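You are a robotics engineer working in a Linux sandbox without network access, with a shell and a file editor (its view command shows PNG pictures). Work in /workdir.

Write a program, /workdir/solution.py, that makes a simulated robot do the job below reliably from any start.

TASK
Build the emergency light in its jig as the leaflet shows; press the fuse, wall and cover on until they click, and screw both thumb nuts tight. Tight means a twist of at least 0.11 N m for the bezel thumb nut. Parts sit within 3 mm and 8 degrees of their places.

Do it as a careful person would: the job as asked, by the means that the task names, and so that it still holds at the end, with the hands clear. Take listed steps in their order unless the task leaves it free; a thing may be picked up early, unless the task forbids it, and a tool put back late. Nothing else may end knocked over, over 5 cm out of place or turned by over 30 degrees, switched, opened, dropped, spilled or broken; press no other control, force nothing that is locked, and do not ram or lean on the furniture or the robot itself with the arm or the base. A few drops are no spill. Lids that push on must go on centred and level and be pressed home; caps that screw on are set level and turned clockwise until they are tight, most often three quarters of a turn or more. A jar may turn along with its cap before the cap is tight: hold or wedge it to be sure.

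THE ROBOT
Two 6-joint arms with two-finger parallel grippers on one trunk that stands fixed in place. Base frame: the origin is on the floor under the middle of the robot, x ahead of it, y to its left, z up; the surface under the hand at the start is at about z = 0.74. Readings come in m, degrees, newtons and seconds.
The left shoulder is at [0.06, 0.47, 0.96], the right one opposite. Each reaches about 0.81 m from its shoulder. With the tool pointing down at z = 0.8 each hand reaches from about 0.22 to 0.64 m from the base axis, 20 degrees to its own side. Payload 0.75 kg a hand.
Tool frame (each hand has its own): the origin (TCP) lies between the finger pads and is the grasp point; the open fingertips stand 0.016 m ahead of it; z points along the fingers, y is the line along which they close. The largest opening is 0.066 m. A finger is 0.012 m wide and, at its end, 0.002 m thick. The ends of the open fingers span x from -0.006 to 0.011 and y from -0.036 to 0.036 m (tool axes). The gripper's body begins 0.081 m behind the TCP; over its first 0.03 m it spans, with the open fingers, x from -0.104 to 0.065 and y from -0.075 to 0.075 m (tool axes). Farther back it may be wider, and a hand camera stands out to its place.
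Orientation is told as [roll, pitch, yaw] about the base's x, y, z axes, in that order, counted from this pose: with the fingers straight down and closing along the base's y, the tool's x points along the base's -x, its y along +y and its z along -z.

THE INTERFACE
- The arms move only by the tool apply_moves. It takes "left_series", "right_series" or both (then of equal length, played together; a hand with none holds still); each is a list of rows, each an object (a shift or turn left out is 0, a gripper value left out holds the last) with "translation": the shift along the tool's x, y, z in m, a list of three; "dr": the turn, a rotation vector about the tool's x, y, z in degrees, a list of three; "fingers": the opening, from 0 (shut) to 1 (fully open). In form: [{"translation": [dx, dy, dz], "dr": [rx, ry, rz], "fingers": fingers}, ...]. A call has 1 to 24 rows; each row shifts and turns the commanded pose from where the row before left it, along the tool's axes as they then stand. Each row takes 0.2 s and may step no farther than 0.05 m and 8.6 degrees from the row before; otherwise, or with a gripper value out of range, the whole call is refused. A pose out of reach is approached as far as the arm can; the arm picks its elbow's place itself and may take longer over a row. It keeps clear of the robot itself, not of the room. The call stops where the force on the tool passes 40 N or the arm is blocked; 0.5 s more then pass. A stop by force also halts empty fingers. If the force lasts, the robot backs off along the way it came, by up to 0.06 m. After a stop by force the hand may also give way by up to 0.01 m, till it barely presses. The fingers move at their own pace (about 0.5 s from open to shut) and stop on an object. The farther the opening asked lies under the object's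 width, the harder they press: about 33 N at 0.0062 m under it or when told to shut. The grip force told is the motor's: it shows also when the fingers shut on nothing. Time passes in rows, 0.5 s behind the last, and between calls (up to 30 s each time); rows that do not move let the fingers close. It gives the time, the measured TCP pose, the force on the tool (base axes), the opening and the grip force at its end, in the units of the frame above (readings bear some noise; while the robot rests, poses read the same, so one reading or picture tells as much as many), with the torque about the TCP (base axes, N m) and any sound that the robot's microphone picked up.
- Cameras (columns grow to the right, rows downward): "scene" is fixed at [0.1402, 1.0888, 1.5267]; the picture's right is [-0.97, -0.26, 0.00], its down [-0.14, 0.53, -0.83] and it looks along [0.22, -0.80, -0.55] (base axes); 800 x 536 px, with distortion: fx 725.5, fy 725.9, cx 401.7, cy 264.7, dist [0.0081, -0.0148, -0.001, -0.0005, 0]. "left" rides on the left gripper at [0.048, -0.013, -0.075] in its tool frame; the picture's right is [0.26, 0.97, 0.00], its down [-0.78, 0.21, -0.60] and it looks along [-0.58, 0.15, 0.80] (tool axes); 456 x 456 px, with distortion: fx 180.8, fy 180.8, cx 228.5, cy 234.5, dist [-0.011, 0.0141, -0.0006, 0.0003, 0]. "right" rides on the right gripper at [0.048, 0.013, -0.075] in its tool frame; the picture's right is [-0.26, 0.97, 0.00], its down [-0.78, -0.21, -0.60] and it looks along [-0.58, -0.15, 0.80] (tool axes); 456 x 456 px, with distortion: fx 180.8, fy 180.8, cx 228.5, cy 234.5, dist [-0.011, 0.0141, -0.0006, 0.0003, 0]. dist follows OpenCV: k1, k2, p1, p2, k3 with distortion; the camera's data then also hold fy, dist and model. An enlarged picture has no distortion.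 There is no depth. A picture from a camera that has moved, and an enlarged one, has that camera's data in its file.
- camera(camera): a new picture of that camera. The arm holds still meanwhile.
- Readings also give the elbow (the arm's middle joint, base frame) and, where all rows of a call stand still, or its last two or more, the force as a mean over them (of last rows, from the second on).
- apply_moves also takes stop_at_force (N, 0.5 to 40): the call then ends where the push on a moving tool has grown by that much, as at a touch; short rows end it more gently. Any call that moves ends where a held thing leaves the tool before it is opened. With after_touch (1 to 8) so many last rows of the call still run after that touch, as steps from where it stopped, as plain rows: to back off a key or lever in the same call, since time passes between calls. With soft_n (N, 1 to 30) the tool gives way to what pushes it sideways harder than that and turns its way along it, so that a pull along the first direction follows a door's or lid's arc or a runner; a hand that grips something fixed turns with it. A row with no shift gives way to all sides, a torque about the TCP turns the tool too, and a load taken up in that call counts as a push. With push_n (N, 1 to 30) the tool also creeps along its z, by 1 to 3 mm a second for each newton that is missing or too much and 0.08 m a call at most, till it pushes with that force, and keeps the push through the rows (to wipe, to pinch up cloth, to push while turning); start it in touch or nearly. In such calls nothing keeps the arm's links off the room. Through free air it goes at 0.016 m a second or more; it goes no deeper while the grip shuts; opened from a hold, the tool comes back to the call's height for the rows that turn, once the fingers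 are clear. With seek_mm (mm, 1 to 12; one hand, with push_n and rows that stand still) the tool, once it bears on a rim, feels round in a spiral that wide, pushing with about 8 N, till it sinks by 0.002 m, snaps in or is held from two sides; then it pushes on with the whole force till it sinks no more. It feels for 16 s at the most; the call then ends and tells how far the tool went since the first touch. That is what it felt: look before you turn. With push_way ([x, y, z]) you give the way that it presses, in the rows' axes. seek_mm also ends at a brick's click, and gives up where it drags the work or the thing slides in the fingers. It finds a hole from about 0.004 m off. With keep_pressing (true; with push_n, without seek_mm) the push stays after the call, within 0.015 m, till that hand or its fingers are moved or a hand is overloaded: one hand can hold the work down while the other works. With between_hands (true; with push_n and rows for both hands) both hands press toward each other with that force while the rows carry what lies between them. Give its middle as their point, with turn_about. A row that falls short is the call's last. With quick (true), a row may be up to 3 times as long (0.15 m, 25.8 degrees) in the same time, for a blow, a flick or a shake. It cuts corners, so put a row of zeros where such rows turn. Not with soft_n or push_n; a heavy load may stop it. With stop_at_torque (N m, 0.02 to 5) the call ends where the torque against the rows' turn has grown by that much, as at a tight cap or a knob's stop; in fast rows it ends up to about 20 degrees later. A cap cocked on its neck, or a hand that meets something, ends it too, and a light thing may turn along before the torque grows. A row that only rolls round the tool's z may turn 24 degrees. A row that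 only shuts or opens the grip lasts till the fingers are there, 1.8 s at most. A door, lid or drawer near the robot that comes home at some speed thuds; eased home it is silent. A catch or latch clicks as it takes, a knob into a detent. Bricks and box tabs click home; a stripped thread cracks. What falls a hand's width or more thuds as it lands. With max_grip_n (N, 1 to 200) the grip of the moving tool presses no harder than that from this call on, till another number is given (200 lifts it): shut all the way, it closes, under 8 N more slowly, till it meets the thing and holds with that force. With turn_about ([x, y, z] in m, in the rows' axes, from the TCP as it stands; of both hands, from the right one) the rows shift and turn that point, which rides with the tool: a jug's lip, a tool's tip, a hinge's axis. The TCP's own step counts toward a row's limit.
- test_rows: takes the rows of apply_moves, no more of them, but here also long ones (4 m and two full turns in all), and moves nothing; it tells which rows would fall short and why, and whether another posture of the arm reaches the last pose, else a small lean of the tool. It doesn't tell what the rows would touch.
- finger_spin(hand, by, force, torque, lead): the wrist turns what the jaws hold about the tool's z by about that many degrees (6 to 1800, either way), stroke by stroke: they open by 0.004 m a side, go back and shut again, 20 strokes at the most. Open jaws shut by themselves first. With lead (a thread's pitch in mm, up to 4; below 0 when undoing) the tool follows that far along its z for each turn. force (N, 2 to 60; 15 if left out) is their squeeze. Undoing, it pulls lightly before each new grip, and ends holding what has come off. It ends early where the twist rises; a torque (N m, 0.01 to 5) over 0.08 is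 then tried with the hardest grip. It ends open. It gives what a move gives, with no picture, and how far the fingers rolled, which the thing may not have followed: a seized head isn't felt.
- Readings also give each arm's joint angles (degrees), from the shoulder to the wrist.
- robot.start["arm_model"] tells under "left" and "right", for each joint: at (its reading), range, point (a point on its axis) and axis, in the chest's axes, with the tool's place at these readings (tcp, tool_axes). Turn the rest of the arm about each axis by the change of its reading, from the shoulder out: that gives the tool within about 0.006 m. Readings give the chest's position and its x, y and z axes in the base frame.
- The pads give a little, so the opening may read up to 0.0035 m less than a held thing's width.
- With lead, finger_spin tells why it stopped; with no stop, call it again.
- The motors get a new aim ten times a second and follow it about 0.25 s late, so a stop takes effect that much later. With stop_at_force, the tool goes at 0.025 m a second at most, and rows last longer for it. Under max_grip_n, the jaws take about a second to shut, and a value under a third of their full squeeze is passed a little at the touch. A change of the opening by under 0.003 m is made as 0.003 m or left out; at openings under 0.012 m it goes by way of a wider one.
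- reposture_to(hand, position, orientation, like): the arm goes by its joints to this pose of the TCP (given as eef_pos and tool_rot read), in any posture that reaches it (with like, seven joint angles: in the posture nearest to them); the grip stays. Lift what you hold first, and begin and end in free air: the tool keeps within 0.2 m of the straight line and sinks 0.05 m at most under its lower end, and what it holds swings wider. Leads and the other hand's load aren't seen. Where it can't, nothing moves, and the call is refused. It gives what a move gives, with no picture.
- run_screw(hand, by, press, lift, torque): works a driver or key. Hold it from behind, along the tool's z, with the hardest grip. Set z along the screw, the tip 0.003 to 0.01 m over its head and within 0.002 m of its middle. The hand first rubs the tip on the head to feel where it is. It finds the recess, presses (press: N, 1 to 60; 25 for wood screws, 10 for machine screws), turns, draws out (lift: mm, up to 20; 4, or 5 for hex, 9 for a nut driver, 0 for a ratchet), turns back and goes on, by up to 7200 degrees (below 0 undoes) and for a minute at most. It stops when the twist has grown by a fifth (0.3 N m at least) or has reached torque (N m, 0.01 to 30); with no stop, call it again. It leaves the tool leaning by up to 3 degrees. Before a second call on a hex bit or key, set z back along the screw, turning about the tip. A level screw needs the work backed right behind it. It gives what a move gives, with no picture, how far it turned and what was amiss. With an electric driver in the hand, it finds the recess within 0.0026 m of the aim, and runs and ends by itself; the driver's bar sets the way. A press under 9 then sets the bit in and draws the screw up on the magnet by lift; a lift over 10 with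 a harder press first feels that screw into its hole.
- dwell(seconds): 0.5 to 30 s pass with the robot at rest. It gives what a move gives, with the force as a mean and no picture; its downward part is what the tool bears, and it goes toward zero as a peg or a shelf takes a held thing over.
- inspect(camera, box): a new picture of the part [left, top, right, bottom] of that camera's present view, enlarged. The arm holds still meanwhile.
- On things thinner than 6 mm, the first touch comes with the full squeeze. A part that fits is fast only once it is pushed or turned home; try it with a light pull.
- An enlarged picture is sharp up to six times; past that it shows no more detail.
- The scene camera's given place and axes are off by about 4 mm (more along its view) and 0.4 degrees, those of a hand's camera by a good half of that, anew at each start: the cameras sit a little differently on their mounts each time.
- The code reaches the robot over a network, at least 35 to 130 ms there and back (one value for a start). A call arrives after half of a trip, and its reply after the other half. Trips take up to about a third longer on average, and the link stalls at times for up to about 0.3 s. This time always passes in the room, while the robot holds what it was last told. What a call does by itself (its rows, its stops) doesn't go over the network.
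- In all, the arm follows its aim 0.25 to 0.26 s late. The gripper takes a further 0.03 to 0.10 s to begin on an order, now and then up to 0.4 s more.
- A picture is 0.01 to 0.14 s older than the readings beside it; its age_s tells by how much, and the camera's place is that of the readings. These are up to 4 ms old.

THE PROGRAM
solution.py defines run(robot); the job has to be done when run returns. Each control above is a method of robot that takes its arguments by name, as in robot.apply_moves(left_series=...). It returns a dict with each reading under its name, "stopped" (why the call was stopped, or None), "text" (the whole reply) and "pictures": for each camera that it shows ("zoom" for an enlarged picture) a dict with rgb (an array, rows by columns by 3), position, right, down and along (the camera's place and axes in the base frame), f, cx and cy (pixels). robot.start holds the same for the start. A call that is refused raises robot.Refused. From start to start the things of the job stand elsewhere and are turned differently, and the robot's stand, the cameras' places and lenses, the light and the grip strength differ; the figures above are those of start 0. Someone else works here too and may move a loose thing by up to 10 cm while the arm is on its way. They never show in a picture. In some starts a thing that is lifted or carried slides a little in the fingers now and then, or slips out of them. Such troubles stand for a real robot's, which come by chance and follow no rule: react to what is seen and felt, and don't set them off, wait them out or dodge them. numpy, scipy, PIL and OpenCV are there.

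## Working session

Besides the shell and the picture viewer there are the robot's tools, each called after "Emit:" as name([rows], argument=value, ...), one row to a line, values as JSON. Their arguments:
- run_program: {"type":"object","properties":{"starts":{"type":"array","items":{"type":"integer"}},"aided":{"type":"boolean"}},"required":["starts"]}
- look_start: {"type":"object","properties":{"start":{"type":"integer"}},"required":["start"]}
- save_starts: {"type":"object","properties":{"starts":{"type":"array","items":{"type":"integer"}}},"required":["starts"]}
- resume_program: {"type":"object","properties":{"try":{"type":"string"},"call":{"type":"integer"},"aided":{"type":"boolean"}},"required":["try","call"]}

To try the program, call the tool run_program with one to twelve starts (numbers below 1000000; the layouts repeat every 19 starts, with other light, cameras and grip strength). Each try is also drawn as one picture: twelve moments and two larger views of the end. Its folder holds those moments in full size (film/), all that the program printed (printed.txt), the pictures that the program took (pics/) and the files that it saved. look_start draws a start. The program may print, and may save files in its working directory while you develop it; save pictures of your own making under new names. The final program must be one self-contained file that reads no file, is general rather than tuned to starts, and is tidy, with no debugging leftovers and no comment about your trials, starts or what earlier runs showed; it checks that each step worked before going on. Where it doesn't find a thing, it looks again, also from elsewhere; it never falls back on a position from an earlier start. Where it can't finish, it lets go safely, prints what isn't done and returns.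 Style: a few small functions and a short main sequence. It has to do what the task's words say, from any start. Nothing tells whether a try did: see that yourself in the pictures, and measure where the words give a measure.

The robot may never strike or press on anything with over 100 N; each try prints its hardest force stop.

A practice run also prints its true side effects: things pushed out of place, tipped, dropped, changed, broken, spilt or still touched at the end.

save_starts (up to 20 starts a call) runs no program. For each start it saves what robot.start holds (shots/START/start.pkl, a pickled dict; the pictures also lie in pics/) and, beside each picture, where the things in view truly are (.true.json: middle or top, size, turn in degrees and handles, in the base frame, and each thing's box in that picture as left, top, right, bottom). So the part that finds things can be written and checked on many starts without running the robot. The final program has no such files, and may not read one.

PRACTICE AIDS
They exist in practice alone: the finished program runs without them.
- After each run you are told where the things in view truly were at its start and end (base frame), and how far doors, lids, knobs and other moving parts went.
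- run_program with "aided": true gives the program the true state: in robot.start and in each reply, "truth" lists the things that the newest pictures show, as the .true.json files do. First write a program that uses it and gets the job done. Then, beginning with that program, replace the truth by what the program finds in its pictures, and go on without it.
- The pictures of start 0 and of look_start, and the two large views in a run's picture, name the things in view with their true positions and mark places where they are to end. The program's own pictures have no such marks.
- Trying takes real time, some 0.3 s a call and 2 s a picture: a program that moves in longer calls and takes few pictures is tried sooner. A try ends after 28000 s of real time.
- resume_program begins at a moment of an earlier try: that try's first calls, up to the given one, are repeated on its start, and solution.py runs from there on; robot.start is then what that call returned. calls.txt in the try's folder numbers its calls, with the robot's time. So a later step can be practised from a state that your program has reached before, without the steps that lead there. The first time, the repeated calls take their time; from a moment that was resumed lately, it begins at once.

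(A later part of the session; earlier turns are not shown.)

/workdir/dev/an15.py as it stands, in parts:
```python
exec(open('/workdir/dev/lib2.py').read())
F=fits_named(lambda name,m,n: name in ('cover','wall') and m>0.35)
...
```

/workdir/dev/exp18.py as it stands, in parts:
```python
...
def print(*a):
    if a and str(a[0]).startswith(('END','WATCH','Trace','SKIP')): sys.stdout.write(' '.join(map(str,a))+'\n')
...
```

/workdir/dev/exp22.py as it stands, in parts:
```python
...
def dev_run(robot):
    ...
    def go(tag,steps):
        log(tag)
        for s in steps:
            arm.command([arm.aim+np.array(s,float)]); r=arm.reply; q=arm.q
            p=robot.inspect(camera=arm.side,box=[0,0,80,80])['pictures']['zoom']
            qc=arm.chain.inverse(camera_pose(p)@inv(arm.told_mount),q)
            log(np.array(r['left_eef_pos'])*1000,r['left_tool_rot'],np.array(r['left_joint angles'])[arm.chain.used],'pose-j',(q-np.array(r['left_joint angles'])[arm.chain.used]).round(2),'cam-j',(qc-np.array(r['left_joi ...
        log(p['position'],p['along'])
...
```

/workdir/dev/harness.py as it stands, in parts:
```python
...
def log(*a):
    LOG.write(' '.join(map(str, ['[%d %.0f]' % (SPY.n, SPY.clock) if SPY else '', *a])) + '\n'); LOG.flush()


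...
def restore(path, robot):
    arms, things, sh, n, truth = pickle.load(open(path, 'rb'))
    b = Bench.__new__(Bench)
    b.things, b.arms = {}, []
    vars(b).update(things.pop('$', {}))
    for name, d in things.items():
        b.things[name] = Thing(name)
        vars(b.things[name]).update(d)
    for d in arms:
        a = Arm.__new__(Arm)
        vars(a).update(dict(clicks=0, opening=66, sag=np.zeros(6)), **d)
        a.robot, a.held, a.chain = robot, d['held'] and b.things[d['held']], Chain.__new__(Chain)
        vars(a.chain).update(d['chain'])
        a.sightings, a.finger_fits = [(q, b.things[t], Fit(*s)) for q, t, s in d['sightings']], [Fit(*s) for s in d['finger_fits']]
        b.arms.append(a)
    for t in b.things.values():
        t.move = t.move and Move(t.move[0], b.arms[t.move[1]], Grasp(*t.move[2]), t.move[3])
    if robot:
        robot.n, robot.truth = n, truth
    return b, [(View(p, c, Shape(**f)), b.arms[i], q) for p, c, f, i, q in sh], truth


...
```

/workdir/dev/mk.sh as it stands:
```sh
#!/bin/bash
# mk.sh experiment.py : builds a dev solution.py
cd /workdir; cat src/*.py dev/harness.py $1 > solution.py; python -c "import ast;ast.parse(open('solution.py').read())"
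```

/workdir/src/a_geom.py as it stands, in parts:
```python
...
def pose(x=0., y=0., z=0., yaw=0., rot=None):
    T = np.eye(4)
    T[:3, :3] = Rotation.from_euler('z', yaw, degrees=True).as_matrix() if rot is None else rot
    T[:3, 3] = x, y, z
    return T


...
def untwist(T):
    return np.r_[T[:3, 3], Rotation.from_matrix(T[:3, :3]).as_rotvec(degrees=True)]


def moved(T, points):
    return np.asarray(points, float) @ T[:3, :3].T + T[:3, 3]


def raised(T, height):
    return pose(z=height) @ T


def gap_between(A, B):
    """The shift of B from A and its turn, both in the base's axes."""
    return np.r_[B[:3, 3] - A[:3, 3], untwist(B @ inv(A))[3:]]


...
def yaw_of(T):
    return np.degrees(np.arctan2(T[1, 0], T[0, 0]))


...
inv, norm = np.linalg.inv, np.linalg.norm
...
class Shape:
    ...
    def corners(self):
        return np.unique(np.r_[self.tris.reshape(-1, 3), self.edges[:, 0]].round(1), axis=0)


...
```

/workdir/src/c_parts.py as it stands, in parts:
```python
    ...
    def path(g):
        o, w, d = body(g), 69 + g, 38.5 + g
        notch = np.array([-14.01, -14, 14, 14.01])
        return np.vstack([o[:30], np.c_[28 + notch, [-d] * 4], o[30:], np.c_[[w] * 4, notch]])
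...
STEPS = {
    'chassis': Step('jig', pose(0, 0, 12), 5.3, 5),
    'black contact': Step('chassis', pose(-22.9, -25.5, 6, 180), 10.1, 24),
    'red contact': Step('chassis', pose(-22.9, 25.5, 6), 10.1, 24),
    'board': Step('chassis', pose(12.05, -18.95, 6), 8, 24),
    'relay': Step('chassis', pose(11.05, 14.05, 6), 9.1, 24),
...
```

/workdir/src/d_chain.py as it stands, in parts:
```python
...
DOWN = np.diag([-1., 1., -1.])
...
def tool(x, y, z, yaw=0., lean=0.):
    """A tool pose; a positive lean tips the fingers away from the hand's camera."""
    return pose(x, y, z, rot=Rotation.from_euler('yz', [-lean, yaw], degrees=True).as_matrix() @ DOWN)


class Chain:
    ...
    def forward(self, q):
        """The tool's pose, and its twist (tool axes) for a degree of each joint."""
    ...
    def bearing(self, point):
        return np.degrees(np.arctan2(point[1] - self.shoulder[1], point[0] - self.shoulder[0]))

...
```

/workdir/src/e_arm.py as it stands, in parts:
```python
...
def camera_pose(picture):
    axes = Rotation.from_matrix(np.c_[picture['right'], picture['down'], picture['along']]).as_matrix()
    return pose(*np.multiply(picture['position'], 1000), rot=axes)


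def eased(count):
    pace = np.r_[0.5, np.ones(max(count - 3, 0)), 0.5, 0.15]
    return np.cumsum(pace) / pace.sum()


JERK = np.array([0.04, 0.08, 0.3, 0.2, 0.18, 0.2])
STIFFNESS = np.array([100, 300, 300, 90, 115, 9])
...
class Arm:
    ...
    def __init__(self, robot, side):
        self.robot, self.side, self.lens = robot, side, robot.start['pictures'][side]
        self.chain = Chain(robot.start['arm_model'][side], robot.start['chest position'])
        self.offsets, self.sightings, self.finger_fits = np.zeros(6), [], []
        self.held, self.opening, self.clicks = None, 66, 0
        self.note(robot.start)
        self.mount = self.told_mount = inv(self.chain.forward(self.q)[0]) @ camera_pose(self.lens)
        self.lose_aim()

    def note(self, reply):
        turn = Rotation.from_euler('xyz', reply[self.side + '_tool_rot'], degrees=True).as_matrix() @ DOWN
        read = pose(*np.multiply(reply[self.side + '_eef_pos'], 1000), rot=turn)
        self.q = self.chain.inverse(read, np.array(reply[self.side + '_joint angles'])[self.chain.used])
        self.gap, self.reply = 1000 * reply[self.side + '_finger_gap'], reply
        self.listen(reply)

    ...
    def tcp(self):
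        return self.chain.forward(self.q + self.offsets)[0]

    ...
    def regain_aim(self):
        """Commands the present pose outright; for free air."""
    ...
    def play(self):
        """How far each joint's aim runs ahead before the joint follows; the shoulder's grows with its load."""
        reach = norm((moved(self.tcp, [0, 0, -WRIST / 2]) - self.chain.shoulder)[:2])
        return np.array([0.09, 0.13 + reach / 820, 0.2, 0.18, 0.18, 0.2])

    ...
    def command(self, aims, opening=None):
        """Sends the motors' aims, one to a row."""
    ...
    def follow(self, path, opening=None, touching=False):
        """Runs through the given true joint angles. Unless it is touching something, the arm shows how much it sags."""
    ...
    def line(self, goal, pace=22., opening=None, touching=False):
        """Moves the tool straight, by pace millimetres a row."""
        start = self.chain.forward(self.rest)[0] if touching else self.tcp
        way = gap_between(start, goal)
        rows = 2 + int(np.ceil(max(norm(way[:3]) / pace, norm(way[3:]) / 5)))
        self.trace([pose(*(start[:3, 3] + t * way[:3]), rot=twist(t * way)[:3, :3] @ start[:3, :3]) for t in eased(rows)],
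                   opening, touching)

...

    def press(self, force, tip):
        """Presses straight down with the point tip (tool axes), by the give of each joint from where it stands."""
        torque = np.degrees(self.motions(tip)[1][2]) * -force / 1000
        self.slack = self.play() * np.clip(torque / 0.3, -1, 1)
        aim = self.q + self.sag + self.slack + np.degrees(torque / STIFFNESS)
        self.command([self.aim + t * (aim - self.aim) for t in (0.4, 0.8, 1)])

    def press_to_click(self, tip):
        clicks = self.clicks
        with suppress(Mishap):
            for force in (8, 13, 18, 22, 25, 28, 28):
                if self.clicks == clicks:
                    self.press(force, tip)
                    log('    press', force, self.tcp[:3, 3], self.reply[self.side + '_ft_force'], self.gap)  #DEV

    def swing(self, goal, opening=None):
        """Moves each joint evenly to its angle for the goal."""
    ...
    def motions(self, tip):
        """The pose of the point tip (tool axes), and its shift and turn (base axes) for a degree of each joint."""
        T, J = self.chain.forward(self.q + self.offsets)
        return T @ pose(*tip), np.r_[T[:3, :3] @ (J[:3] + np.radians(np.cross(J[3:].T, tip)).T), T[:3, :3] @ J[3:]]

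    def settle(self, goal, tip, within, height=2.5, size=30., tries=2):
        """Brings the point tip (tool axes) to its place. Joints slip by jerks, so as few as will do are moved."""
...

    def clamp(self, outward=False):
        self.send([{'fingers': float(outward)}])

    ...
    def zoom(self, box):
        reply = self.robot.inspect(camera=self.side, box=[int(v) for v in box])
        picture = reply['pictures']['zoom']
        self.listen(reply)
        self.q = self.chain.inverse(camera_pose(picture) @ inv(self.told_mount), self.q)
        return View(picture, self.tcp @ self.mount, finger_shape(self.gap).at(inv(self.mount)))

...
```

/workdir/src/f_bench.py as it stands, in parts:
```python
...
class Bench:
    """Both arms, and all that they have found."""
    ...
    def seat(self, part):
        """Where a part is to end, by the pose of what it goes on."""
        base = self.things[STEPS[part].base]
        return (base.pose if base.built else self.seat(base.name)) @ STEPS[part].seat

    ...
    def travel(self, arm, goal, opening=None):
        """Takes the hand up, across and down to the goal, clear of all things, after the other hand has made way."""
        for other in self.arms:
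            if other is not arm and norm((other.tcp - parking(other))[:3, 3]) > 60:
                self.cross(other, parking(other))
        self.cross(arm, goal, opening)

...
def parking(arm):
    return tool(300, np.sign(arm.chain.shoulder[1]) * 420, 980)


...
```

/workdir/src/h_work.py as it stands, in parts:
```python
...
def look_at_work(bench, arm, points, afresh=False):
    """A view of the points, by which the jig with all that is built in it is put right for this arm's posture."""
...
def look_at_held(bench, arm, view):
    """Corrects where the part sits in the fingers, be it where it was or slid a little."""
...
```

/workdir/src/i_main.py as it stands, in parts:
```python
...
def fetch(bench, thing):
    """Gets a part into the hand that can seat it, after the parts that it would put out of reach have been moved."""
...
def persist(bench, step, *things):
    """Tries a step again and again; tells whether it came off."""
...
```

```bash
cd /workdir; cut -d']' -f2- runs/038_start21/log.txt | sed 's/  */ /g'
```

```text
 zero
 [423.3 -13.2 837. ] [0.0, -13.4, -91.0] [ 50.2 52.9 49.1 9.4 68.1 -43.5] pose-j [ 0. 0.05 -0.17 -0.04 0.09 -0.07] cam-j [ 0.01 0.42 -0.83 -0.12 0.31 0.02]
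 [423.4 -13.5 837.5] [0.0, -13.5, -91.0] [ 50.2 52.9 49. 9.4 68.1 -43.5] pose-j [-0.01 0.03 -0.13 0.03 0.09 -0.1 ] cam-j [ 0.01 0.39 -0.78 -0.13 0.33 0.02]
 [423.6 -13.6 838. ] [0.1, -13.5, -91.0] [ 50.2 52.8 49. 9.3 68.1 -43.5] pose-j [ 0.01 0.1 -0.15 0.04 0.08 -0.04] cam-j [-0.01 0.4 -0.72 0.01 0.34 -0.01]
 [423.6 -13.6 838.2] [0.1, -13.5, -91.0] [ 50.2 52.8 49. 9.3 68.1 -43.5] pose-j [ 0.01 0.08 -0.16 0.04 0.11 -0.04] cam-j [-0.02 0.38 -0.77 0. 0.36 -0. ]
 [423.7 -13.6 838.7] [0.2, -13.6, -91.0] [ 50.2 52.8 49. 9.3 68.1 -43.5] pose-j [ 0. -0.07 0.05 0.04 -0.09 -0.05] cam-j [ 0.01 0.4 -0.87 -0.01 0.38 0.02]
 [423.7 -13.6 839.4] [0.2, -13.6, -91.0] [ 50.2 52.7 48.9 9.3 68.1 -43.5] pose-j [ 0. -0.01 0.1 0.04 0. -0.03] cam-j [ 0. 0.46 -0.78 -0.02 0.38 0.02]
 [423.8 -13.7 839.8] [0.2, -13.6, -91.0] [ 50.2 52.7 48.9 9.3 68.1 -43.5] pose-j [ 0. 0. -0.01 0.03 0.09 -0.02] cam-j [ 0.01 0.41 -0.8 -0.03 0.4 0.06]
 [424. -13.7 840. ] [0.2, -13.6, -91.0] [ 50.2 52.7 48.9 9.3 68.1 -43.5] pose-j [-0.01 0.03 -0.1 0.03 0.16 -0.02] cam-j [ 0.01 0.36 -0.78 -0.03 0.39 0.07]
 [0.412 0.05 0.902] [ 0.143 -0.753 -0.642]
 j5 +-1
 [422.7 -11.6 840.1] [-0.1, -13.0, -91.1] [ 50.2 52.7 48.9 9.1 68.9 -43.5] pose-j [ 0. -0.06 -0.05 0.03 0.05 -0.03] cam-j [-0.01 0.38 -0.89 -0.03 0.43 0.04]
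 [423.7 -12.7 840.7] [0.2, -13.3, -91.0] [ 50.2 52.6 48.8 9.1 68.6 -43.5] pose-j [ 0.01 0.02 0.03 -0. -0.05 0.1 ] cam-j [-0.02 0.41 -0.72 -0.02 0.32 0.08]
 [423.7 -12.8 840.9] [0.2, -13.4, -91.0] [ 50.2 52.6 49. 9.2 68.5 -43.5] pose-j [-0. -0.05 -0.07 -0.02 -0.06 0.05] cam-j [-0.02 0.32 -0.79 -0.06 0.29 0.05]
 [424.2 -13.4 843.2] [0.3, -13.5, -90.9] [ 50.2 52.5 48.6 9.2 68.6 -43.3] pose-j [ 0.01 -0.01 0.01 -0.07 0.06 0.03] cam-j [-0.01 0.44 -0.8 -0.08 0.37 0.02]
 [423.8 -12.1 843.2] [0.1, -13.2, -91.0] [ 50.2 52.5 48.6 9. 69.1 -43.3] pose-j [-0.04 -0.01 -0.02 0.09 -0.03 -0.09] cam-j [-0.04 0.42 -0.88 -0.02 0.33 -0.02]
 [425.2 -13.6 842.8] [0.6, -13.7, -91.0] [ 50.2 52.5 48.8 9.1 68.2 -43.4] pose-j [-0.03 -0.08 0.06 -0.02 -0.05 -0.01] cam-j [-0.03 0.41 -0.7 -0.11 0.2 0.04]
 [0.413 0.05 0.903] [ 0.148 -0.753 -0.641]
 j2 +-2
 [426.9 -15.6 858.9] [1.5, -14.7, -91.3] [ 50.2 51. 48.7 9.1 68.4 -43.4] pose-j [-0.03 0.02 -0.1 -0.03 0.09 -0.04] cam-j [-0.03 0.39 -0.79 -0.1 0.34 0.02]
 [429.6 -18.7 881.7] [3.1, -16.5, -91.7] [ 50.2 48.8 48.8 9.1 68.1 -43.4] pose-j [-0.05 0.09 -0.16 0.02 0.13 -0.08] cam-j [-0.02 0.47 -0.93 -0.11 0.48 0.05]
 [428.6 -17.3 880. ] [3.0, -16.3, -91.7] [ 50.2 48.6 49.4 9. 67.9 -43.5] pose-j [-0.05 0.05 -0.03 0.08 0.05 -0.04] cam-j [-0.03 0.44 -0.76 -0.03 0.39 0.02]
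 [427.1 -14.8 862.1] [1.8, -15.0, -91.0] [ 50.2 50.2 49.6 9. 67.8 -43.2] pose-j [-0.07 0.05 -0.08 0.01 0.08 0.03] cam-j [-0.04 0.58 -0.87 -0.09 0.5 0.1 ]
 [426.2 -14.4 860.1] [1.5, -14.8, -91.0] [ 50.2 50.4 49.7 9. 67.9 -43.2] pose-j [-0.06 0.03 -0.18 0.11 0.15 -0.03] cam-j [-0.04 0.39 -0.88 -0.02 0.46 0.1 ]
 [427.9 -16.8 880.1] [2.8, -16.2, -91.3] [ 50.2 48.5 49.6 9. 68.1 -43.2] pose-j [-0.02 0.04 -0.07 0.06 -0.06 0.06] cam-j [-0.04 0.48 -0.92 -0.01 0.35 0.09]
 [428.6 -16.9 881.2] [3.0, -16.2, -91.4] [ 50.2 48.5 49.4 8.9 68.1 -43.2] pose-j [-0.02 0.03 -0.06 0.01 0.02 0.05] cam-j [-0.04 0.43 -0.81 -0.03 0.36 0.08]
 [427. -15.2 863.2] [1.9, -15.0, -91.1] [ 50.2 50.3 49.3 8.9 68.1 -43.2] pose-j [-0.01 -0.09 0.08 0.03 -0.1 0.04] cam-j [-0.02 0.4 -0.78 -0.04 0.27 0.09]
 [0.413 0.05 0.922] [ 0.165 -0.767 -0.62 ]
```

```bash
cd /workdir; export OMP_NUM_THREADS=1 OPENBLAS_NUM_THREADS=1; cat > dev/an17.py <<'EOF'
exec(open('/workdir/dev/lib2.py').read())
np.set_printoptions(precision=2,suppress=True)
for r in ('21','28','37'):
  for side in (0,1):
    last=None
    for part in list(STEPS)[1:14]:
        p='/workdir/runs/034_start%s/ck_%s.pkl'%(r,part.replace(' ','_'))
        if not os.path.exists(p): continue
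        b,_,_=restore(p,None); a=b.arms[side]
        turn = Rotation.from_euler('xyz', a.reply[a.side + '_tool_rot'], degrees=True).as_matrix() @ DOWN
        read = pose(*np.multiply(a.reply[a.side + '_eef_pos'], 1000), rot=turn)
        T=a.chain.forward(a.q)[0]
        if norm(gap_between(read,T))<.01: continue
        print(r,a.side,part[:8].ljust(8),'yaw %4.0f'%yaw_of(read@pose(rot=DOWN)),'base',gap_between(read,T),'tool',untwist(inv(read)@T)[:3])
    print('  mount',a.told_mount[:3,3])
EOF
timeout 200 python dev/an17.py | cut -c1-140 | awk 'NR<=14 || /mount/ || NR%3==0'
```

```text
21 left black co yaw  -92 base [ 1.06 -0.83 -0.2   0.03 -0.05 -0.05] tool [-0.75  1.08  0.37]
21 left sink     yaw  -92 base [ 0.99 -0.94  0.05  0.02 -0.05 -0.03] tool [-0.87  1.02  0.26]
21 left left led yaw  -92 base [ 0.8  -1.06  0.17  0.02 -0.02 -0.01] tool [-1.01  0.82  0.32]
21 left right le yaw  -76 base [ 1.24 -0.78  0.1   0.03 -0.02  0.01] tool [-1.04  1.02  0.21]
  mount [ 47.83 -13.64 -74.85]
21 right red cont yaw   89 base [ 0.36  1.28  0.93  0.04 -0.07 -0.04] tool [-1.45 -0.28 -0.67]
21 right board    yaw   88 base [ 0.25  1.02  0.16 -0.05 -0.03  0.04] tool [-1.02 -0.23  0.21]
21 right relay    yaw   88 base [-0.09  1.15  0.01 -0.08 -0.06  0.  ] tool [-1.13  0.12  0.16]
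21 right fuse     yaw   92 base [ 0.13  0.94 -0.08 -0.03 -0.06 -0.02] tool [-0.88 -0.18  0.32]
21 right capacito yaw   -2 base [ 0.22 -0.1  -0.12  0.02  0.03  0.03] tool [-0.22 -0.09  0.11]
21 right wall     yaw   43 base [ 0.56  0.6   0.38 -0.01 -0.02  0.05] tool [-0.85  0.08 -0.32]
21 right socket   yaw   88 base [ 0.1   1.06  0.02 -0.01 -0.06  0.03] tool [-1.04 -0.08  0.19]
21 right switch   yaw   -1 base [ 0.22 -0.05 -0.2  -0.02  0.01 -0.01] tool [-0.21 -0.05  0.2 ]
21 right cover    yaw   88 base [ 0.24  0.85 -0.13  0.01 -0.06 -0.03] tool [-0.82 -0.23  0.24]
  mount [ 48.27  13.05 -75.18]
  mount [ 48.44 -12.69 -74.63]
28 right red cont yaw    1 base [ 0.06 -0.15 -0.18  0.02 -0.01  0.04] tool [ 0.02 -0.14  0.2 ]
28 right fuse     yaw   92 base [ 1.33  0.14  0.15  0.06  0.08 -0.04] tool [-0.13 -1.34 -0.01]
28 right socket   yaw   90 base [ 1.2  -0.04 -0.18  0.06 -0.02 -0.07] tool [ 0.11 -1.19  0.22]
  mount [ 47.2   13.32 -74.98]
37 left sink     yaw  -88 base [-0.89 -0.7   0.5   0.07 -0.05  0.07] tool [-0.8  -0.91 -0.24]
  mount [ 48.56 -12.66 -74.69]
37 right relay    yaw   88 base [ 0.82  0.   -0.33 -0.09 -0.09  0.08] tool [ 0.09 -0.83  0.29]
37 right wall     yaw   29 base [ 0.03 -0.26  0.11 -0.07 -0.02 -0.02] tool [ 0.07 -0.25 -0.13]
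  mount [ 46.98  13.1  -75.08]
```

```bash
cd /workdir; export OMP_NUM_THREADS=1 OPENBLAS_NUM_THREADS=1; cat > dev/an18.py <<'EOF'
exec(open('/workdir/dev/lib2.py').read())
np.set_printoptions(precision=2,suppress=True)
for side in (0,1):
  rows=[];runs=sorted(glob.glob('/workdir/runs/034_*'))
  for i,r in enumerate(runs):
    for p in glob.glob(r+'/ck_*.pkl'):
        if 'shots' in p or 'again' in p or 'held' in p: continue
        b,_,_=restore(p,None); a=b.arms[side]
        turn = Rotation.from_euler('xyz', a.reply[a.side + '_tool_rot'], degrees=True).as_matrix() @ DOWN
        read = pose(*np.multiply(a.reply[a.side + '_eef_pos'], 1000), rot=turn)
        T=a.chain.forward(a.q)[0]
        if norm(gap_between(read,T))<.01: continue
        rows.append((i,read,T@a.told_mount))
    rows.append((i,inv(a.told_mount@inv(camera_pose(a.lens))),camera_pose(a.lens)))
  A=np.vstack([np.c_[T[:3,:3],np.kron(np.eye(len(runs))[i],np.eye(3))] for i,T,C in rows]); y=np.concatenate([C[:3,3]-T[:3,3] for i,T,C in rows])
  x=np.linalg.lstsq(A,y,rcond=None)[0]
  print(len(rows),'mount',x[:3],'resid',(y-A@x).reshape(-1,3).std(0),'offsets',x[3:].reshape(-1,3).std(0),x[3:].reshape(-1,3).mean(0))
EOF
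timeout 300 python dev/an18.py; grep -i inspect runs/038_start21/calls.txt | head -2; ls runs/038_start21 runs/038_start21/pics | head -20; grep -n "inspect" dev/exp[1-5].py | head -5
```

```text
89 mount [ 47.66 -12.69 -74.79] resid [0.17 0.17 0.18] offsets [0.67 0.65 0.1 ] [-0.05 -0.19 -0.09]
157 mount [ 47.66  12.63 -75.07] resid [0.15 0.14 0.23] offsets [0.47 0.42 0.09] [-0.08  0.27  0.09]
5 7.4 s inspect
7 12.3 s inspect
runs/038_start21:
calls.txt
film
film.png
log.txt
pics
printed.txt
solution.py

runs/038_start21/pics:
203_zoom.json
203_zoom.png
205_zoom.json
205_zoom.png
207_zoom.json
207_zoom.png
209_zoom.json
209_zoom.png
211_zoom.json
211_zoom.png
dev/exp1.py:32:        return s.robot.inspect(camera=s.h,box=[int(u[0]-h),int(u[1]-h),int(u[0]+h),int(u[1]+h)])['pictures']['zoom']
dev/exp2.py:33:    def shot(s,box): return s.robot.inspect(camera=s.h,box=box)['pictures']['zoom']
```

```bash
cd /workdir; python - <<'EOF'
s=open('src/e_arm.py').read()
s=s.replace("""        self.mount = self.told_mount = inv(self.chain.forward(self.q)[0]) @ camera_pose(self.lens)
""","""        read, camera = self.chain.forward(self.q)[0], camera_pose(self.lens)
        self.mount = self.told_mount = pose(*CAMERA_PLACE[side], rot=(inv(read) @ camera)[:3, :3])
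        self.told_shift = (camera - read @ self.mount)[:3, 3]
""")
s=s.replace("camera_pose(picture) @ inv(self.told_mount), self.q)","pose(*-self.told_shift) @ camera_pose(picture) @ inv(self.told_mount), self.q)")
s=s.replace("JERK = np","CAMERA_PLACE = {'left': (47.7, -12.7, -74.9), 'right': (47.7, 12.7, -74.9)}\nJERK = np",1)
open('src/e_arm.py','w').write(s)
s=open('dev/harness.py').read()
s=s.replace("        b.arms.append(a)\n","""        if not hasattr(a, 'told_shift'):
            read = camera_pose(a.lens) @ inv(a.told_mount)
            a.told_mount = pose(*CAMERA_PLACE[a.side], rot=a.told_mount[:3, :3])
            a.told_shift = (camera_pose(a.lens) - read @ a.told_mount)[:3, 3]
        b.arms.append(a)
""")
open('dev/harness.py','w').write(s)
EOF
cat > dev/exp23.py <<'EOF'
LIMIT=400
class GiveUp(Exception): pass
def dev_run(robot):
    bench=Bench(robot)
    log(list(robot.inspect(camera='left',box=[0,0,80,80])))
    for arm in bench.arms:
        s=np.sign(arm.chain.shoulder[1])
        other=bench.arms[1-bench.arms.index(arm)]
        other.regain_aim(); other.swing(parking(other))
        for goal in (tool(430,s*0,900,-s*90,15),tool(400,s*300,900,0,10)):
            arm.regain_aim(); arm.swing(goal)
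            a=np.array([1.5,2.5,2,2,2,2]); mid=arm.aim.copy(); E=[]
            for k in range(4):
                to=mid+a*(-1)**k; fr=arm.aim.copy()
                arm.command([fr+t*(to-fr) for t in eased(6)])
                E.append(arm.aim-np.array(arm.reply[arm.side+'_joint angles'])[arm.chain.used])
            q=np.array(arm.reply[arm.side+'_joint angles'])[arm.chain.used]
            arm.note(robot.dwell(seconds=3)); 
            E=np.array(E)
            log(arm.side,'play',(E[2]-E[1]+E[2]-E[3])/4,'model %.2f'%arm.play()[1],'creep3s',np.array(arm.reply[arm.side+'_joint angles'])[arm.chain.used]-q)
EOF
dev/mk.sh dev/exp23.py
```

```text
(no output)
```

Emit:
run_program(starts=[0,21,23,24])

```text
start 0: the program ran to its end; ended at 63 s after 29 calls; force stops 0; side effects: none; picture: runs/039_start0/film.png
truly, at the start (base frame, m): light chassis middle [0.346, 0.35, 0.759], turned -90.0 degrees; heat sink middle [0.335, 0.009, 0.75], turned -120.0 degrees; lamp lens middle [0.412, 0.204, 0.75], turned -90.0 degrees; reflector cup middle [0.49, 0.236, 0.756], turned -90.0 degrees; led module middle [0.639, 0.294, 0.748], turned 173.0 degrees; reflector cup middle [0.575, -0.04, 0.752], turned 43.0 degrees; led module middle [0.549, 0.195, 0.752], turned 0.0 degrees; lens bezel middle [0.538, -0.22, 0.75], turned -84.0 degrees; red battery contact middle [0.376, -0.154, 0.763], turned -84.0 degrees; black battery contact middle [0.308, -0.161, 0.763], turned -84.0 degrees; changeover relay middle [0.321, -0.217, 0.762], turned -84.0 degrees; charger board middle [0.384, -0.21, 0.757], turned -84.0 degrees; capacitor middle [0.327, -0.274, 0.757], turned -84.0 degrees; switch panel middle [0.46, -0.165, 0.761], turned -84.0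 degrees; housing wall middle [0.454, 0.35, 0.772], turned -90.0 degrees; lamp cover middle [0.562, 0.35, 0.785], turned -90.0 degrees
truly, at the end (base frame, m): light chassis middle [0.346, 0.35, 0.759], turned -90.0 degrees; heat sink middle [0.335, 0.009, 0.75], turned -120.0 degrees; lamp lens middle [0.412, 0.204, 0.75], turned -90.0 degrees; reflector cup middle [0.49, 0.236, 0.756], turned -90.0 degrees; led module middle [0.639, 0.294, 0.748], turned 173.0 degrees; reflector cup middle [0.575, -0.04, 0.752], turned 43.0 degrees; led module middle [0.549, 0.195, 0.752], turned 0.0 degrees; lens bezel middle [0.538, -0.22, 0.75], turned -84.0 degrees; black battery contact middle [0.308, -0.161, 0.763], turned -84.0 degrees; changeover relay middle [0.321, -0.217, 0.762], turned -84.0 degrees; charger board middle [0.384, -0.21, 0.757], turned -84.0 degrees; capacitor middle [0.327, -0.274, 0.757], turned -84.0 degrees; switch panel middle [0.46, -0.165, 0.761], turned -84.0 degrees; socket panel middle [0.464, -0.237, 0.761], turned -84.0 degrees; housing wall middle [0.454, 0.35, 0.772], turned -90.0 degrees; lamp cover middle [0.562, 0.35, 0.785], turned -90.0 degrees
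END calls 29 clock 63.4 real 43 cpu 1

start 21: the program ran to its end; ended at 65 s after 29 calls; force stops 0; side effects: none; picture: runs/039_start21/film.png
truly, at the start (base frame, m): light chassis middle [0.296, 0.3, 0.759], turned -90.0 degrees; heat sink middle [0.286, 0.154, 0.754], turned -90.0 degrees; lamp lens middle [0.362, 0.154, 0.75], turned -90.0 degrees; reflector cup middle [0.44, 0.186, 0.756], turned -90.0 degrees; led module middle [0.592, 0.258, 0.748], turned -44.0 degrees; reflector cup middle [0.296, 0.049, 0.752], turned -41.0 degrees; led module middle [0.519, 0.201, 0.752], turned 152.0 degrees; lens bezel middle [0.498, -0.353, 0.75], turned 8.0 degrees; red battery contact middle [0.357, -0.196, 0.763], turned -90.0 degrees; black battery contact middle [0.289, -0.196, 0.763], turned -90.0 degrees; changeover relay middle [0.296, -0.253, 0.762], turned -90.0 degrees; charger board middle [0.36, -0.253, 0.757], turned -90.0 degrees; capacitor middle [0.296, -0.31, 0.757], turned -90.0 degrees; switch panel middle [0.44, -0.216, 0.761], turned -90.0 degrees; socket panel middle [0.437, -0.288, 0.761], turned -90.0 degrees; housing wall middle [0.404, 0.3, 0.772], turned -90.0 degrees
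truly, at the end (base frame, m): light chassis middle [0.296, 0.3, 0.759], turned -90.0 degrees; heat sink middle [0.286, 0.154, 0.754], turned -90.0 degrees; lamp lens middle [0.362, 0.154, 0.75], turned -90.0 degrees; reflector cup middle [0.44, 0.186, 0.756], turned -90.0 degrees; led module middle [0.592, 0.258, 0.748], turned -44.0 degrees; reflector cup middle [0.296, 0.049, 0.752], turned -41.0 degrees; led module middle [0.519, 0.201, 0.752], turned 152.0 degrees; lens bezel middle [0.498, -0.353, 0.75], turned 8.0 degrees; red battery contact middle [0.357, -0.196, 0.763], turned -90.0 degrees; black battery contact middle [0.289, -0.196, 0.763], turned -90.0 degrees; changeover relay middle [0.296, -0.253, 0.762], turned -90.0 degrees; charger board middle [0.36, -0.253, 0.757], turned -90.0 degrees; capacitor middle [0.296, -0.31, 0.757], turned -90.0 degrees; switch panel middle [0.44, -0.216, 0.761], turned -90.0 degrees; socket panel middle [0.437, -0.288, 0.761], turned -90.0 degrees; housing wall middle [0.404, 0.3, 0.772], turned -90.0 degrees
END calls 29 clock 64.7 real 38 cpu 1

start 23: the program ran to its end; ended at 63 s after 29 calls; force stops 0; side effects: none; picture: runs/039_start23/film.png
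truly, at the start (base frame, m): light chassis middle [0.296, 0.3, 0.759], turned -90.0 degrees; heat sink middle [0.286, 0.154, 0.754], turned -90.0 degrees; lamp lens middle [0.543, 0.023, 0.746], turned 157.0 degrees; reflector cup middle [0.44, 0.186, 0.756], turned -90.0 degrees; led module middle [0.666, 0.273, 0.748], turned 88.0 degrees; reflector cup middle [0.378, 0.119, 0.756], turned 46.0 degrees; led module middle [0.619, 0.271, 0.748], turned -87.0 degrees; lens bezel middle [0.493, -0.271, 0.75], turned -89.0 degrees; red battery contact middle [0.337, -0.192, 0.763], turned -89.0 degrees; black battery contact middle [0.269, -0.194, 0.763], turned -89.0 degrees; changeover relay middle [0.276, -0.251, 0.762], turned -89.0 degrees; charger board middle [0.34, -0.249, 0.757], turned -89.0 degrees; capacitor middle [0.278, -0.308, 0.757], turned -89.0 degrees; switch panel middle [0.419, -0.21, 0.761], turned -89.0 degrees; socket panel middle [0.418, -0.283, 0.761], turned -89.0 degrees; housing wall middle [0.404, 0.3, 0.772], turned -90.0 degrees
truly, at the end (base frame, m): light chassis middle [0.296, 0.3, 0.759], turned -90.0 degrees; heat sink middle [0.286, 0.154, 0.754], turned -90.0 degrees; lamp lens middle [0.543, 0.023, 0.746], turned 157.0 degrees; reflector cup middle [0.44, 0.186, 0.756], turned -90.0 degrees; led module middle [0.666, 0.273, 0.748], turned 88.0 degrees; reflector cup middle [0.378, 0.119, 0.756], turned 46.0 degrees; led module middle [0.619, 0.271, 0.748], turned -87.0 degrees; lens bezel middle [0.493, -0.271, 0.75], turned -89.0 degrees; red battery contact middle [0.337, -0.192, 0.763], turned -89.0 degrees; black battery contact middle [0.269, -0.194, 0.763], turned -89.0 degrees; changeover relay middle [0.276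, -0.251, 0.762], turned -89.0 degrees; charger board middle [0.34, -0.249, 0.757], turned -89.0 degrees; capacitor middle [0.278, -0.308, 0.757], turned -89.0 degrees; switch panel middle [0.419, -0.21, 0.761], turned -89.0 degrees; socket panel middle [0.418, -0.283, 0.761], turned -89.0 degrees; housing wall middle [0.404, 0.3, 0.772], turned -90.0 degrees
END calls 29 clock 63.0 real 38 cpu 1

start 24: the program ran to its end; ended at 63 s after 29 calls; force stops 0; side effects: none; picture: runs/039_start24/film.png
truly, at the start (base frame, m): light chassis middle [0.346, 0.35, 0.759], turned -90.0 degrees; heat sink middle [0.346, -0.033, 0.75], turned 31.0 degrees; lamp lens middle [0.362, 0.088, 0.746], turned 57.0 degrees; reflector cup middle [0.49, 0.236, 0.756], turned -90.0 degrees; led module middle [0.573, 0.248, 0.752], turned -80.0 degrees; reflector cup middle [0.6, 0.068, 0.752], turned 130.0 degrees; led module middle [0.598, 0.168, 0.752], turned -32.0 degrees; lens bezel middle [0.551, -0.228, 0.75], turned -89.0 degrees; red battery contact middle [0.395, -0.149, 0.763], turned -89.0 degrees; black battery contact middle [0.327, -0.15, 0.763], turned -89.0 degrees; changeover relay middle [0.334, -0.207, 0.762], turned -89.0 degrees; charger board middle [0.398, -0.206, 0.757], turned -89.0 degrees; capacitor middle [0.335, -0.264, 0.757], turned -89.0 degrees; switch panel middle [0.477, -0.167, 0.761], turned -89.0 degrees; socket panel middle [0.476, -0.239, 0.761], turned -89.0 degrees; housing wall middle [0.454, 0.35, 0.772], turned -90.0 degrees
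truly, at the end (base frame, m): light chassis middle [0.346, 0.35, 0.759], turned -90.0 degrees; heat sink middle [0.346, -0.033, 0.75], turned 31.0 degrees; lamp lens middle [0.362, 0.088, 0.746], turned 57.0 degrees; reflector cup middle [0.49, 0.236, 0.756], turned -90.0 degrees; led module middle [0.573, 0.248, 0.752], turned -80.0 degrees; reflector cup middle [0.6, 0.068, 0.752], turned 130.0 degrees; led module middle [0.598, 0.168, 0.752], turned -32.0 degrees; lens bezel middle [0.551, -0.228, 0.75], turned -89.0 degrees; red battery contact middle [0.395, -0.149, 0.763], turned -89.0 degrees; black battery contact middle [0.327, -0.15, 0.763], turned -89.0 degrees; changeover relay middle [0.334, -0.207, 0.762], turned -89.0 degrees; charger board middle [0.398, -0.206, 0.757], turned -89.0 degrees; capacitor middle [0.335, -0.264, 0.757], turned -89.0 degrees; switch panel middle [0.477, -0.167, 0.761], turned -89.0 degrees; socket panel middle [0.476, -0.239, 0.761], turned -89.0 degrees; housing wall middle [0.454, 0.35, 0.772], turned -90.0 degrees
END calls 29 clock 63.1 real 38 cpu 1
```

```bash
cd /workdir; for r in runs/039_*; do cut -d']' -f2- $r/log.txt | sed 's/  */ /g' | cut -c1-330; done
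```

```text
 ['stopped', 'text', '5.92 times; it has an f, cx and cy of its own', 'pictures']
 left play [0.1 1.05 0.1 0.25 0.27 0. ] model 0.84 creep3s [-0.1 -0.1 -0.1 -0.3 0. 0. ]
 left play [-0.03 0.62 0.23 0.23 0.33 -0.2 ] model 0.58 creep3s [ 0. -0.2 0. 0. -0.3 -0.1]
 right play [0.13 1.12 0.02 0.17 0.25 0.15] model 0.84 creep3s [ 0. -0.1 -0.3 -0.3 0. 0. ]
 right play [ 0.1 0.77 0.07 0.18 0.37 -0. ] model 0.58 creep3s [-0.1 0. -0.1 0. 0. 0. ]
 ['stopped', 'text', '5.92 times; it has an f, cx and cy of its own', 'pictures']
 left play [ 0.18 1.13 -0.07 0.05 0.4 0.5 ] model 0.84 creep3s [ 0. -0.2 -0.1 0. -0.2 0. ]
 left play [0.15 0.6 0.42 0.23 0.25 0.25] model 0.58 creep3s [ 0. -0.1 -0.1 -0.3 -0.1 0.1]
 right play [0.13 0.98 0.12 0.12 0.25 0.35] model 0.84 creep3s [ 0. -0.1 -0.1 0. -0.1 0. ]
 right play [0.1 0.68 0.43 0.1 0.13 0.07] model 0.58 creep3s [ 0. -0.1 -0.1 0. -0.1 0. ]
 ['stopped', 'text', '5.92 times; it has an f, cx and cy of its own', 'pictures']
 left play [ 0.13 0.97 0.2 0.27 0.2 -0.02] model 0.84 creep3s [ 0. -0.1 0. 0. -0.1 0. ]
 left play [ 0.08 0.67 0.32 0.23 0.15 -0.02] model 0.58 creep3s [ 0. -0.1 -0.1 -0.1 0. 0. ]
 right play [0.2 0.88 0.35 0.02 0.1 0.23] model 0.84 creep3s [ 0. -0.1 -0.2 0. 0. 0. ]
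 right play [0.18 0.63 0.25 0.15 0.15 0.02] model 0.58 creep3s [ 0. -0.2 0. -0.3 -0.3 0.3]
 ['stopped', 'text', '5.92 times; it has an f, cx and cy of its own', 'pictures']
 left play [0.1 1. 0.28 0.23 0.33 0.33] model 0.84 creep3s [ 0. -0.1 -0.1 0. 0. 0. ]
 left play [0.13 0.68 0.25 0.07 0.25 0.02] model 0.58 creep3s [ 0. 0. -0.2 0. 0. 0. ]
 right play [ 0.23 1.18 -0.2 0.05 0.43 0.37] model 0.85 creep3s [ 0. -0.1 -0.1 0. -0.1 -0.1]
 right play [0.25 0.68 0.32 0.1 0.22 0.3 ] model 0.58 creep3s [ 0. -0.1 -0.1 0. 0. 0. ]
```

```bash
cd /workdir; python - <<'EOF'
s=open('src/e_arm.py').read()
s=s.replace("return np.array([0.09, 0.13 + reach / 820, 0.2, 0.18, 0.18, 0.2])","return np.array([0.12, reach / 590, 0.21, 0.17, 0.23, 0.18])")
a=s.index("    def press(self, force, tip):"); b=s.index("    def press_to_click")
s=s[:a]+'''    def push(self, forces, tip):
        """Pushes with the point tip (tool axes), a force (base axes) to a row, by the give of each joint from where it stands."""
        torques = np.degrees(np.array(forces) @ self.motions(tip)[1][:3]) / 1000
        slacks = self.play() * np.clip(torques / 0.3, -1, 1)
        self.slack = slacks[-1]
        self.command(self.q + self.sag + slacks + np.degrees(torques / STIFFNESS))

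    def press(self, force, tip):
        self.push([(0, 0, -force)] * 3, tip)

    def rock(self, force, sway, tip):
        """Presses down with a sideways force that goes round, so that a part slides down its lead-in."""
        around = sway * np.minimum(1, np.linspace(4, 0, 16)) * np.exp(np.linspace(0, 4j * np.pi, 16))
        self.push([(c.real, c.imag, -force) for c in around], tip)

'''+s[b:]
a=s.index("    def clamp(self")
s=s[:a]+'''    def land(self, goal, tip, beyond, within=0.35):
        """Lowers the point tip (tool axes) onto its place by the shoulder alone, after the finest joints have been trimmed for that."""
        rows, joints = [0, 1, 2, 5], [0, 1, 4, 5]
        for k in range(6):
            here, J = self.motions(tip)
            step = np.zeros(6)
            step[joints] = np.linalg.solve(J[rows][:, joints], gap_between(here, goal @ pose(*tip))[rows])
            drop, step[1] = step[1] - beyond / J[2, 1], 0
            off = abs(step) * np.r_[norm(J[:2, :5], axis=0), 1]
            log('   trim', off[[0, 4, 5]] * np.sign(step[[0, 4, 5]]), 'drop %.1f' % (drop * J[2, 1]))  #DEV
            if k == 5 or off.max() < within:
                break
            self.follow([self.q + self.offsets + step * (off > 0.7 * within) * t for t in (0.8, 1)])
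        self.follow([self.q + self.offsets + np.eye(6)[1] * drop * t for t in eased(5)])

'''+s[a:]
open('src/e_arm.py','w').write(s)
EOF
cat > dev/exp24.py <<'EOF'
LIMIT=900
class GiveUp(Exception): pass
RNG=np.random.default_rng(1)
def trials(bench,thing,n):
    move=thing.move; arm=move.arm
    step, size = STEPS[thing.name], max(thing.corners[:, 0].max(), 20)
    turn = pose(yaw=yaw_of(inv(bench.seat(thing.name)) @ move.ends[1]))
    def goal(height): return raised(bench.seat(thing.name) @ turn, height) @ inv(thing.in_hand)
    def height(tag=''):
        log('    at',tag, gap_between(raised(bench.seat(thing.name),step.entry) @ turn, arm.tcp @ thing.in_hand))
        return (arm.tcp @ thing.in_hand - bench.seat(thing.name))[2, 3]
    def look(afresh=False):
        mouth = moved(raised(bench.seat(thing.name), step.entry), thing.corners * [1, 1, 0])
        view, seen = look_at_work(bench, arm, np.r_[moved(arm.tcp @ thing.in_hand, thing.corners), mouth], afresh)
        look_at_held(bench, arm, view)
    bench.travel(arm, goal(step.drop + 22)); look(True)
    log('TRIALS',thing.name,'bearing',arm.chain.bearing(arm.tcp[:3,3]))
    for k in range(n):
        tip=thing.in_hand[:3,3]
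        arm.line(goal(step.entry + 8), 10); look()
        arm.settle(goal(step.entry + 6), tip, 1.5, 3, size, 1)
        arm.land(goal(step.entry-1),tip,2)
        height('landed')
        arm.rock(4,2.5,tip)
        height('ROCKED')
        arm.press(0,tip)
        arm.line(goal(step.entry+16),8,touching=True)
def dev_run(robot):
    bench,_,_=restore('/workdir/runs/034_start21/ck_held_chassis.pkl',robot)
    T=bench.things
    trials(bench,T['chassis'],6)
    persist(bench,fit_part,T['chassis'])
    for n in ('board','relay','capacitor'):
        fetch(bench,T[n]); trials(bench,T[n],5); persist(bench,fit_part,T[n])
EOF
dev/mk.sh dev/exp24.py
```

```text
(no output)
```

Emit:
resume_program(try="034_start21", call=168)

```text
start 21: the program ran to its end; ended at 723 s after 308 calls; force stops 0; side effects: none; picture: runs/040_start21/film.png
truly, at the start (base frame, m): light chassis middle [0.296, 0.3, 0.759], turned -90.0 degrees; heat sink middle [0.286, 0.154, 0.754], turned -90.0 degrees; lamp lens middle [0.362, 0.154, 0.75], turned -90.0 degrees; reflector cup middle [0.44, 0.186, 0.756], turned -90.0 degrees; led module middle [0.592, 0.258, 0.748], turned -44.0 degrees; reflector cup middle [0.296, 0.049, 0.752], turned -41.0 degrees; led module middle [0.519, 0.201, 0.752], turned 152.0 degrees; lens bezel middle [0.498, -0.353, 0.75], turned 8.0 degrees; red battery contact middle [0.357, -0.196, 0.763], turned -90.0 degrees; black battery contact middle [0.289, -0.196, 0.763], turned -90.0 degrees; changeover relay middle [0.296, -0.253, 0.762], turned -90.0 degrees; charger board middle [0.36, -0.253, 0.757], turned -90.0 degrees; capacitor middle [0.296, -0.31, 0.757], turned -90.0 degrees; switch panel middle [0.44, -0.216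, 0.761], turned -90.0 degrees; socket panel middle [0.437, -0.288, 0.761], turned -90.0 degrees; housing wall middle [0.404, 0.3, 0.772], turned -90.0 degrees
truly, at the end (base frame, m): light chassis middle [0.424, -0.03, 0.767], turned -90.0 degrees; heat sink middle [0.286, 0.154, 0.754], turned -90.0 degrees; lamp lens middle [0.362, 0.154, 0.75], turned -90.0 degrees; reflector cup middle [0.44, 0.186, 0.756], turned -90.0 degrees; led module middle [0.592, 0.258, 0.748], turned -44.0 degrees; reflector cup middle [0.296, 0.049, 0.752], turned -41.0 degrees; led module middle [0.519, 0.201, 0.752], turned 152.0 degrees; lens bezel middle [0.496, -0.354, 0.75], turned 8.0 degrees; red battery contact middle [0.355, -0.198, 0.763], turned -90.0 degrees; black battery contact middle [0.287, -0.198, 0.763], turned -90.0 degrees; changeover relay middle [0.438, -0.041, 0.776], turned -90.0 degrees; charger board middle [0.403, -0.042, 0.771], turned -90.0 degrees; capacitor middle [0.438, -0.078, 0.771], turned -76.0 degrees; switch panel middle [0.437, -0.217, 0.761], turned -90.0 degrees; socket panel middle [0.434, -0.289, 0.761], turned -90.0 degrees; housing wall middle [0.404, 0.3, 0.772], turned -90.0 degrees
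END calls 476 clock 723.2 real 353 cpu 36
```

```bash
cd /workdir; cat > dev/tr.sh <<'EOF'
#!/bin/bash
grep "trim\| at \|TRIALS\|INSERT\|MISHAP" /workdir/runs/$1/log.txt | sed 's/^\[[0-9 ]*\] *//; s/  */ /g; s/\[ /[/g; s/ \]/]/g' | awk '/^trim/{n++; t=$0; next} /landed/{printf "%d %s | %s", n, t, $0; n=0; next} /ROCKED/{print " |",$0; next} {print}' | sed 's/at //g'
EOF
chmod +x dev/tr.sh; dev/tr.sh 040_start21
```

```text
TRIALS chassis bearing -53.09028099986643
6 trim [0.35 0.79 -0.36] drop -8.6 | landed [-0.74 0.19 -0.61 0.47 0.08 0.3] | ROCKED [-0.12 -0.03 -1.96 0.27 -0.01 -0.18]
6 trim [-2.32 -0.5 -0.31] drop -8.4 | landed [-2.46 -0.92 2.02 0.97 -0.29 0.11] | ROCKED [-0.86 2.08 -1.17 1.28 0.1 0.23]
4 trim [0.02 -0.31 0.07] drop -4.7 | landed [0.91 -1.02 -0.1 -0.1 -0.25 -0.06] | ROCKED [-0.35 -0.28 -4.75 0.1 -0.25 -0.27]
4 trim [-0.06 0.29 -0.19] drop -8.3 | landed [1.21 -1.75 1.67 -0.22 -0.5 0.08] | ROCKED [-0.44 -0.13 -4.92 0.09 -0.11 -0.3]
6 trim [-0.46 -0.63 0.17] drop -7.9 | landed [-0.61 1.16 -0.16 -0.19 0.69 0.17] | ROCKED [-0.78 2.3 -0.86 0.21 0.78 0.46]
3 trim [0.02 -0.11 -0.13] drop -5.7 | landed [-0.17 0.08 -1.12 0.62 0.19 0.09] | ROCKED [-0.54 0.68 -5.01 0.62 -0.01 -0.17]
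[-0.29 0.24 1.63 -0.24 -0.26 -0.27] [15.4, -18.8, -4.1]
[-0.29 0.24 1.63 -0.24 -0.26 -0.27] [15.4, -18.8, -4.1]
[-0.32 -0.09 0.99 -0.14 -0.07 -0.3] [10.4, -12.6, -0.6]
[-0.32 -0.09 0.99 -0.14 -0.07 -0.3] [10.4, -12.6, -0.6]
[-0.32 -0.09 0.99 -0.14 -0.07 -0.3] [10.4, -12.6, -0.6]
INSERT chassis 0.9937981735139374 attempt 0
TRIALS board bearing 51.98939620780014
6 trim [-0.05 0.74 -0.11] drop -7.0 | landed [1.58 2.34 -0.04 -0.12 -0.02 -0.08] | ROCKED [-1.05 -0.36 -5.48 -0.44 0.59 -0.01]
3 trim [0.08 0.22 -0.26] drop -9.9 | landed [0.07 0.16 -1.62 0.07 -0.26 -0.22] | ROCKED [-1.04 -0.53 -5.95 -0.24 -0.16 0.11]
6 trim [-0.05 -2.31 -0.14] drop -10.9 | landed [-0.49 -0.76 -0.6 -0.26 0.15 -0.06] | ROCKED [-1.01 -0.66 -4.98 -0.15 -0.02 0.29]
3 trim [0.05 -0.26 0.12] drop -11.0 | landed [0.59 0.34 -1.45 0.35 -0.39 0.19] | ROCKED [-0.7 -0.39 -6.73 0.05 -0.1 0.13]
6 trim [-0.06 -0.5 0.06] drop -10.2 | landed [-0.25 -1.15 0.25 -0.52 0.37 0.11] | ROCKED [-1.07 -0.62 -2.38 -0.3 0.29 0.16]
[-0.44 -0.58 1.96 -0.14 0.09 -0.15] [-3.9, -5.0, 2.0]
[-0.44 -0.58 1.96 -0.14 0.09 -0.15] [-3.9, -5.0, 2.0]
[0.22 0.38 0.04 0.07 -0.1 -0.03] [7.2, 7.0, 10.2]
[0.22 0.38 0.04 0.07 -0.1 -0.03] [7.2, 7.0, 10.2]
[0.22 0.38 0.04 0.07 -0.1 -0.03] [7.2, 7.0, 10.2]
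INSERT board 0.04331327528950624 attempt 0
TRIALS relay bearing 48.86804181380143
6 trim [0.38 0.09 0.28] drop -6.5 | landed [1.27 1.04 -0.71 0.17 -0.56 0.36] | ROCKED [-0.52 -0.05 -4.71 -0.22 -0.18 0.21]
3 trim [-0.23 -0.22 0.14] drop -8.3 | landed [1.27 1.65 0.55 0.42 -0.42 0.2] | ROCKED [-0.23 2.94 -0.54 0.55 -0.52 0.12]
2 trim [-0.05 0.12 0.11] drop -6.5 | landed [0.3 -0.12 -0.18 0.26 -0.05 0.15] | ROCKED [-1.01 0.15 -3.81 -0. -0.08 -0.13]
2 trim [-0.06 0.07 0.13] drop -5.9 | landed [1.71 1.6 0.41 0.48 -0.73 0.05] | ROCKED [1.81 1.55 -0.68 0.37 -0.73 0.15]
3 trim [-0.1 0.29 -0.24] drop -8.8 | landed [2.18 2.45 0.17 0.17 -0.34 -0.2] | ROCKED [0.9 3.07 -0.61 0.05 -0.33 0.3]
[-0.78 0.1 3.95 0.23 -0.1 -0.23] [-11.2, -11.6, 0.8]
[-0.78 0.1 3.95 0.23 -0.1 -0.23] [-11.2, -11.6, 0.8]
[-0.3 0.34 -0.23 0.24 -0.19 -0.31] [-2.8, -4.1, 6.2]
[-0.3 0.34 -0.23 0.24 -0.19 -0.31] [-2.8, -4.1, 6.2]
[-0.3 0.34 -0.23 0.24 -0.19 -0.31] [-2.8, -4.1, 6.2]
INSERT relay -0.23256775087304504 attempt 0
TRIALS capacitor bearing 45.980406699256626
6 trim [0.14 1.26 -0.17] drop -6.6 | landed [1.33 1.34 -0.91 0.28 -0.52 -0.17] | ROCKED [-0.28 -0.07 -4.69 0.12 0.06 -0.05]
6 trim [-0.26 0.76 0.09] drop -5.9 | landed [0.32 1.58 -0.57 0.3 -0.1 0.13] | ROCKED [-0.25 0.17 -3.45 -0.05 0.11 0.01]
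6 trim [-0.39 -0.31 0.17] drop -4.6 | landed [0.07 0.45 -1.44 -0.11 -0.19 0.22] | ROCKED [-0.14 0.08 -3.61 0.04 0.09 -0.05]
6 trim [0.19 0.16 -0.17] drop -5.9 | landed [2.38 1.35 -0.31 0.48 -0.28 -0.24] | ROCKED [1.81 3.3 -0.36 0.76 -0.28 -0.11]
6 trim [1.16 -0.69 0.32] drop -6.3 | landed [0.94 -1. -0.32 0.17 0.12 0.2] | ROCKED [-0.61 -0.24 -4.29 0.06 0.11 0.12]
[-0.18 0.51 4.88 0.55 0.04 -0.2] [-9.7, -11.1, 1.6]
[-0.18 0.51 4.88 0.55 0.04 -0.2] [-9.7, -11.1, 1.6]
[0.45 0.82 -0.21 0.34 0.11 -0.19] [-8.7, -8.4, 6.9]
[0.45 0.82 -0.21 0.34 0.11 -0.19] [-8.7, -8.4, 6.9]
[0.45 0.82 -0.21 0.34 0.11 -0.19] [-8.7, -8.4, 6.9]
INSERT capacitor -0.2090364533293041 attempt 0
```

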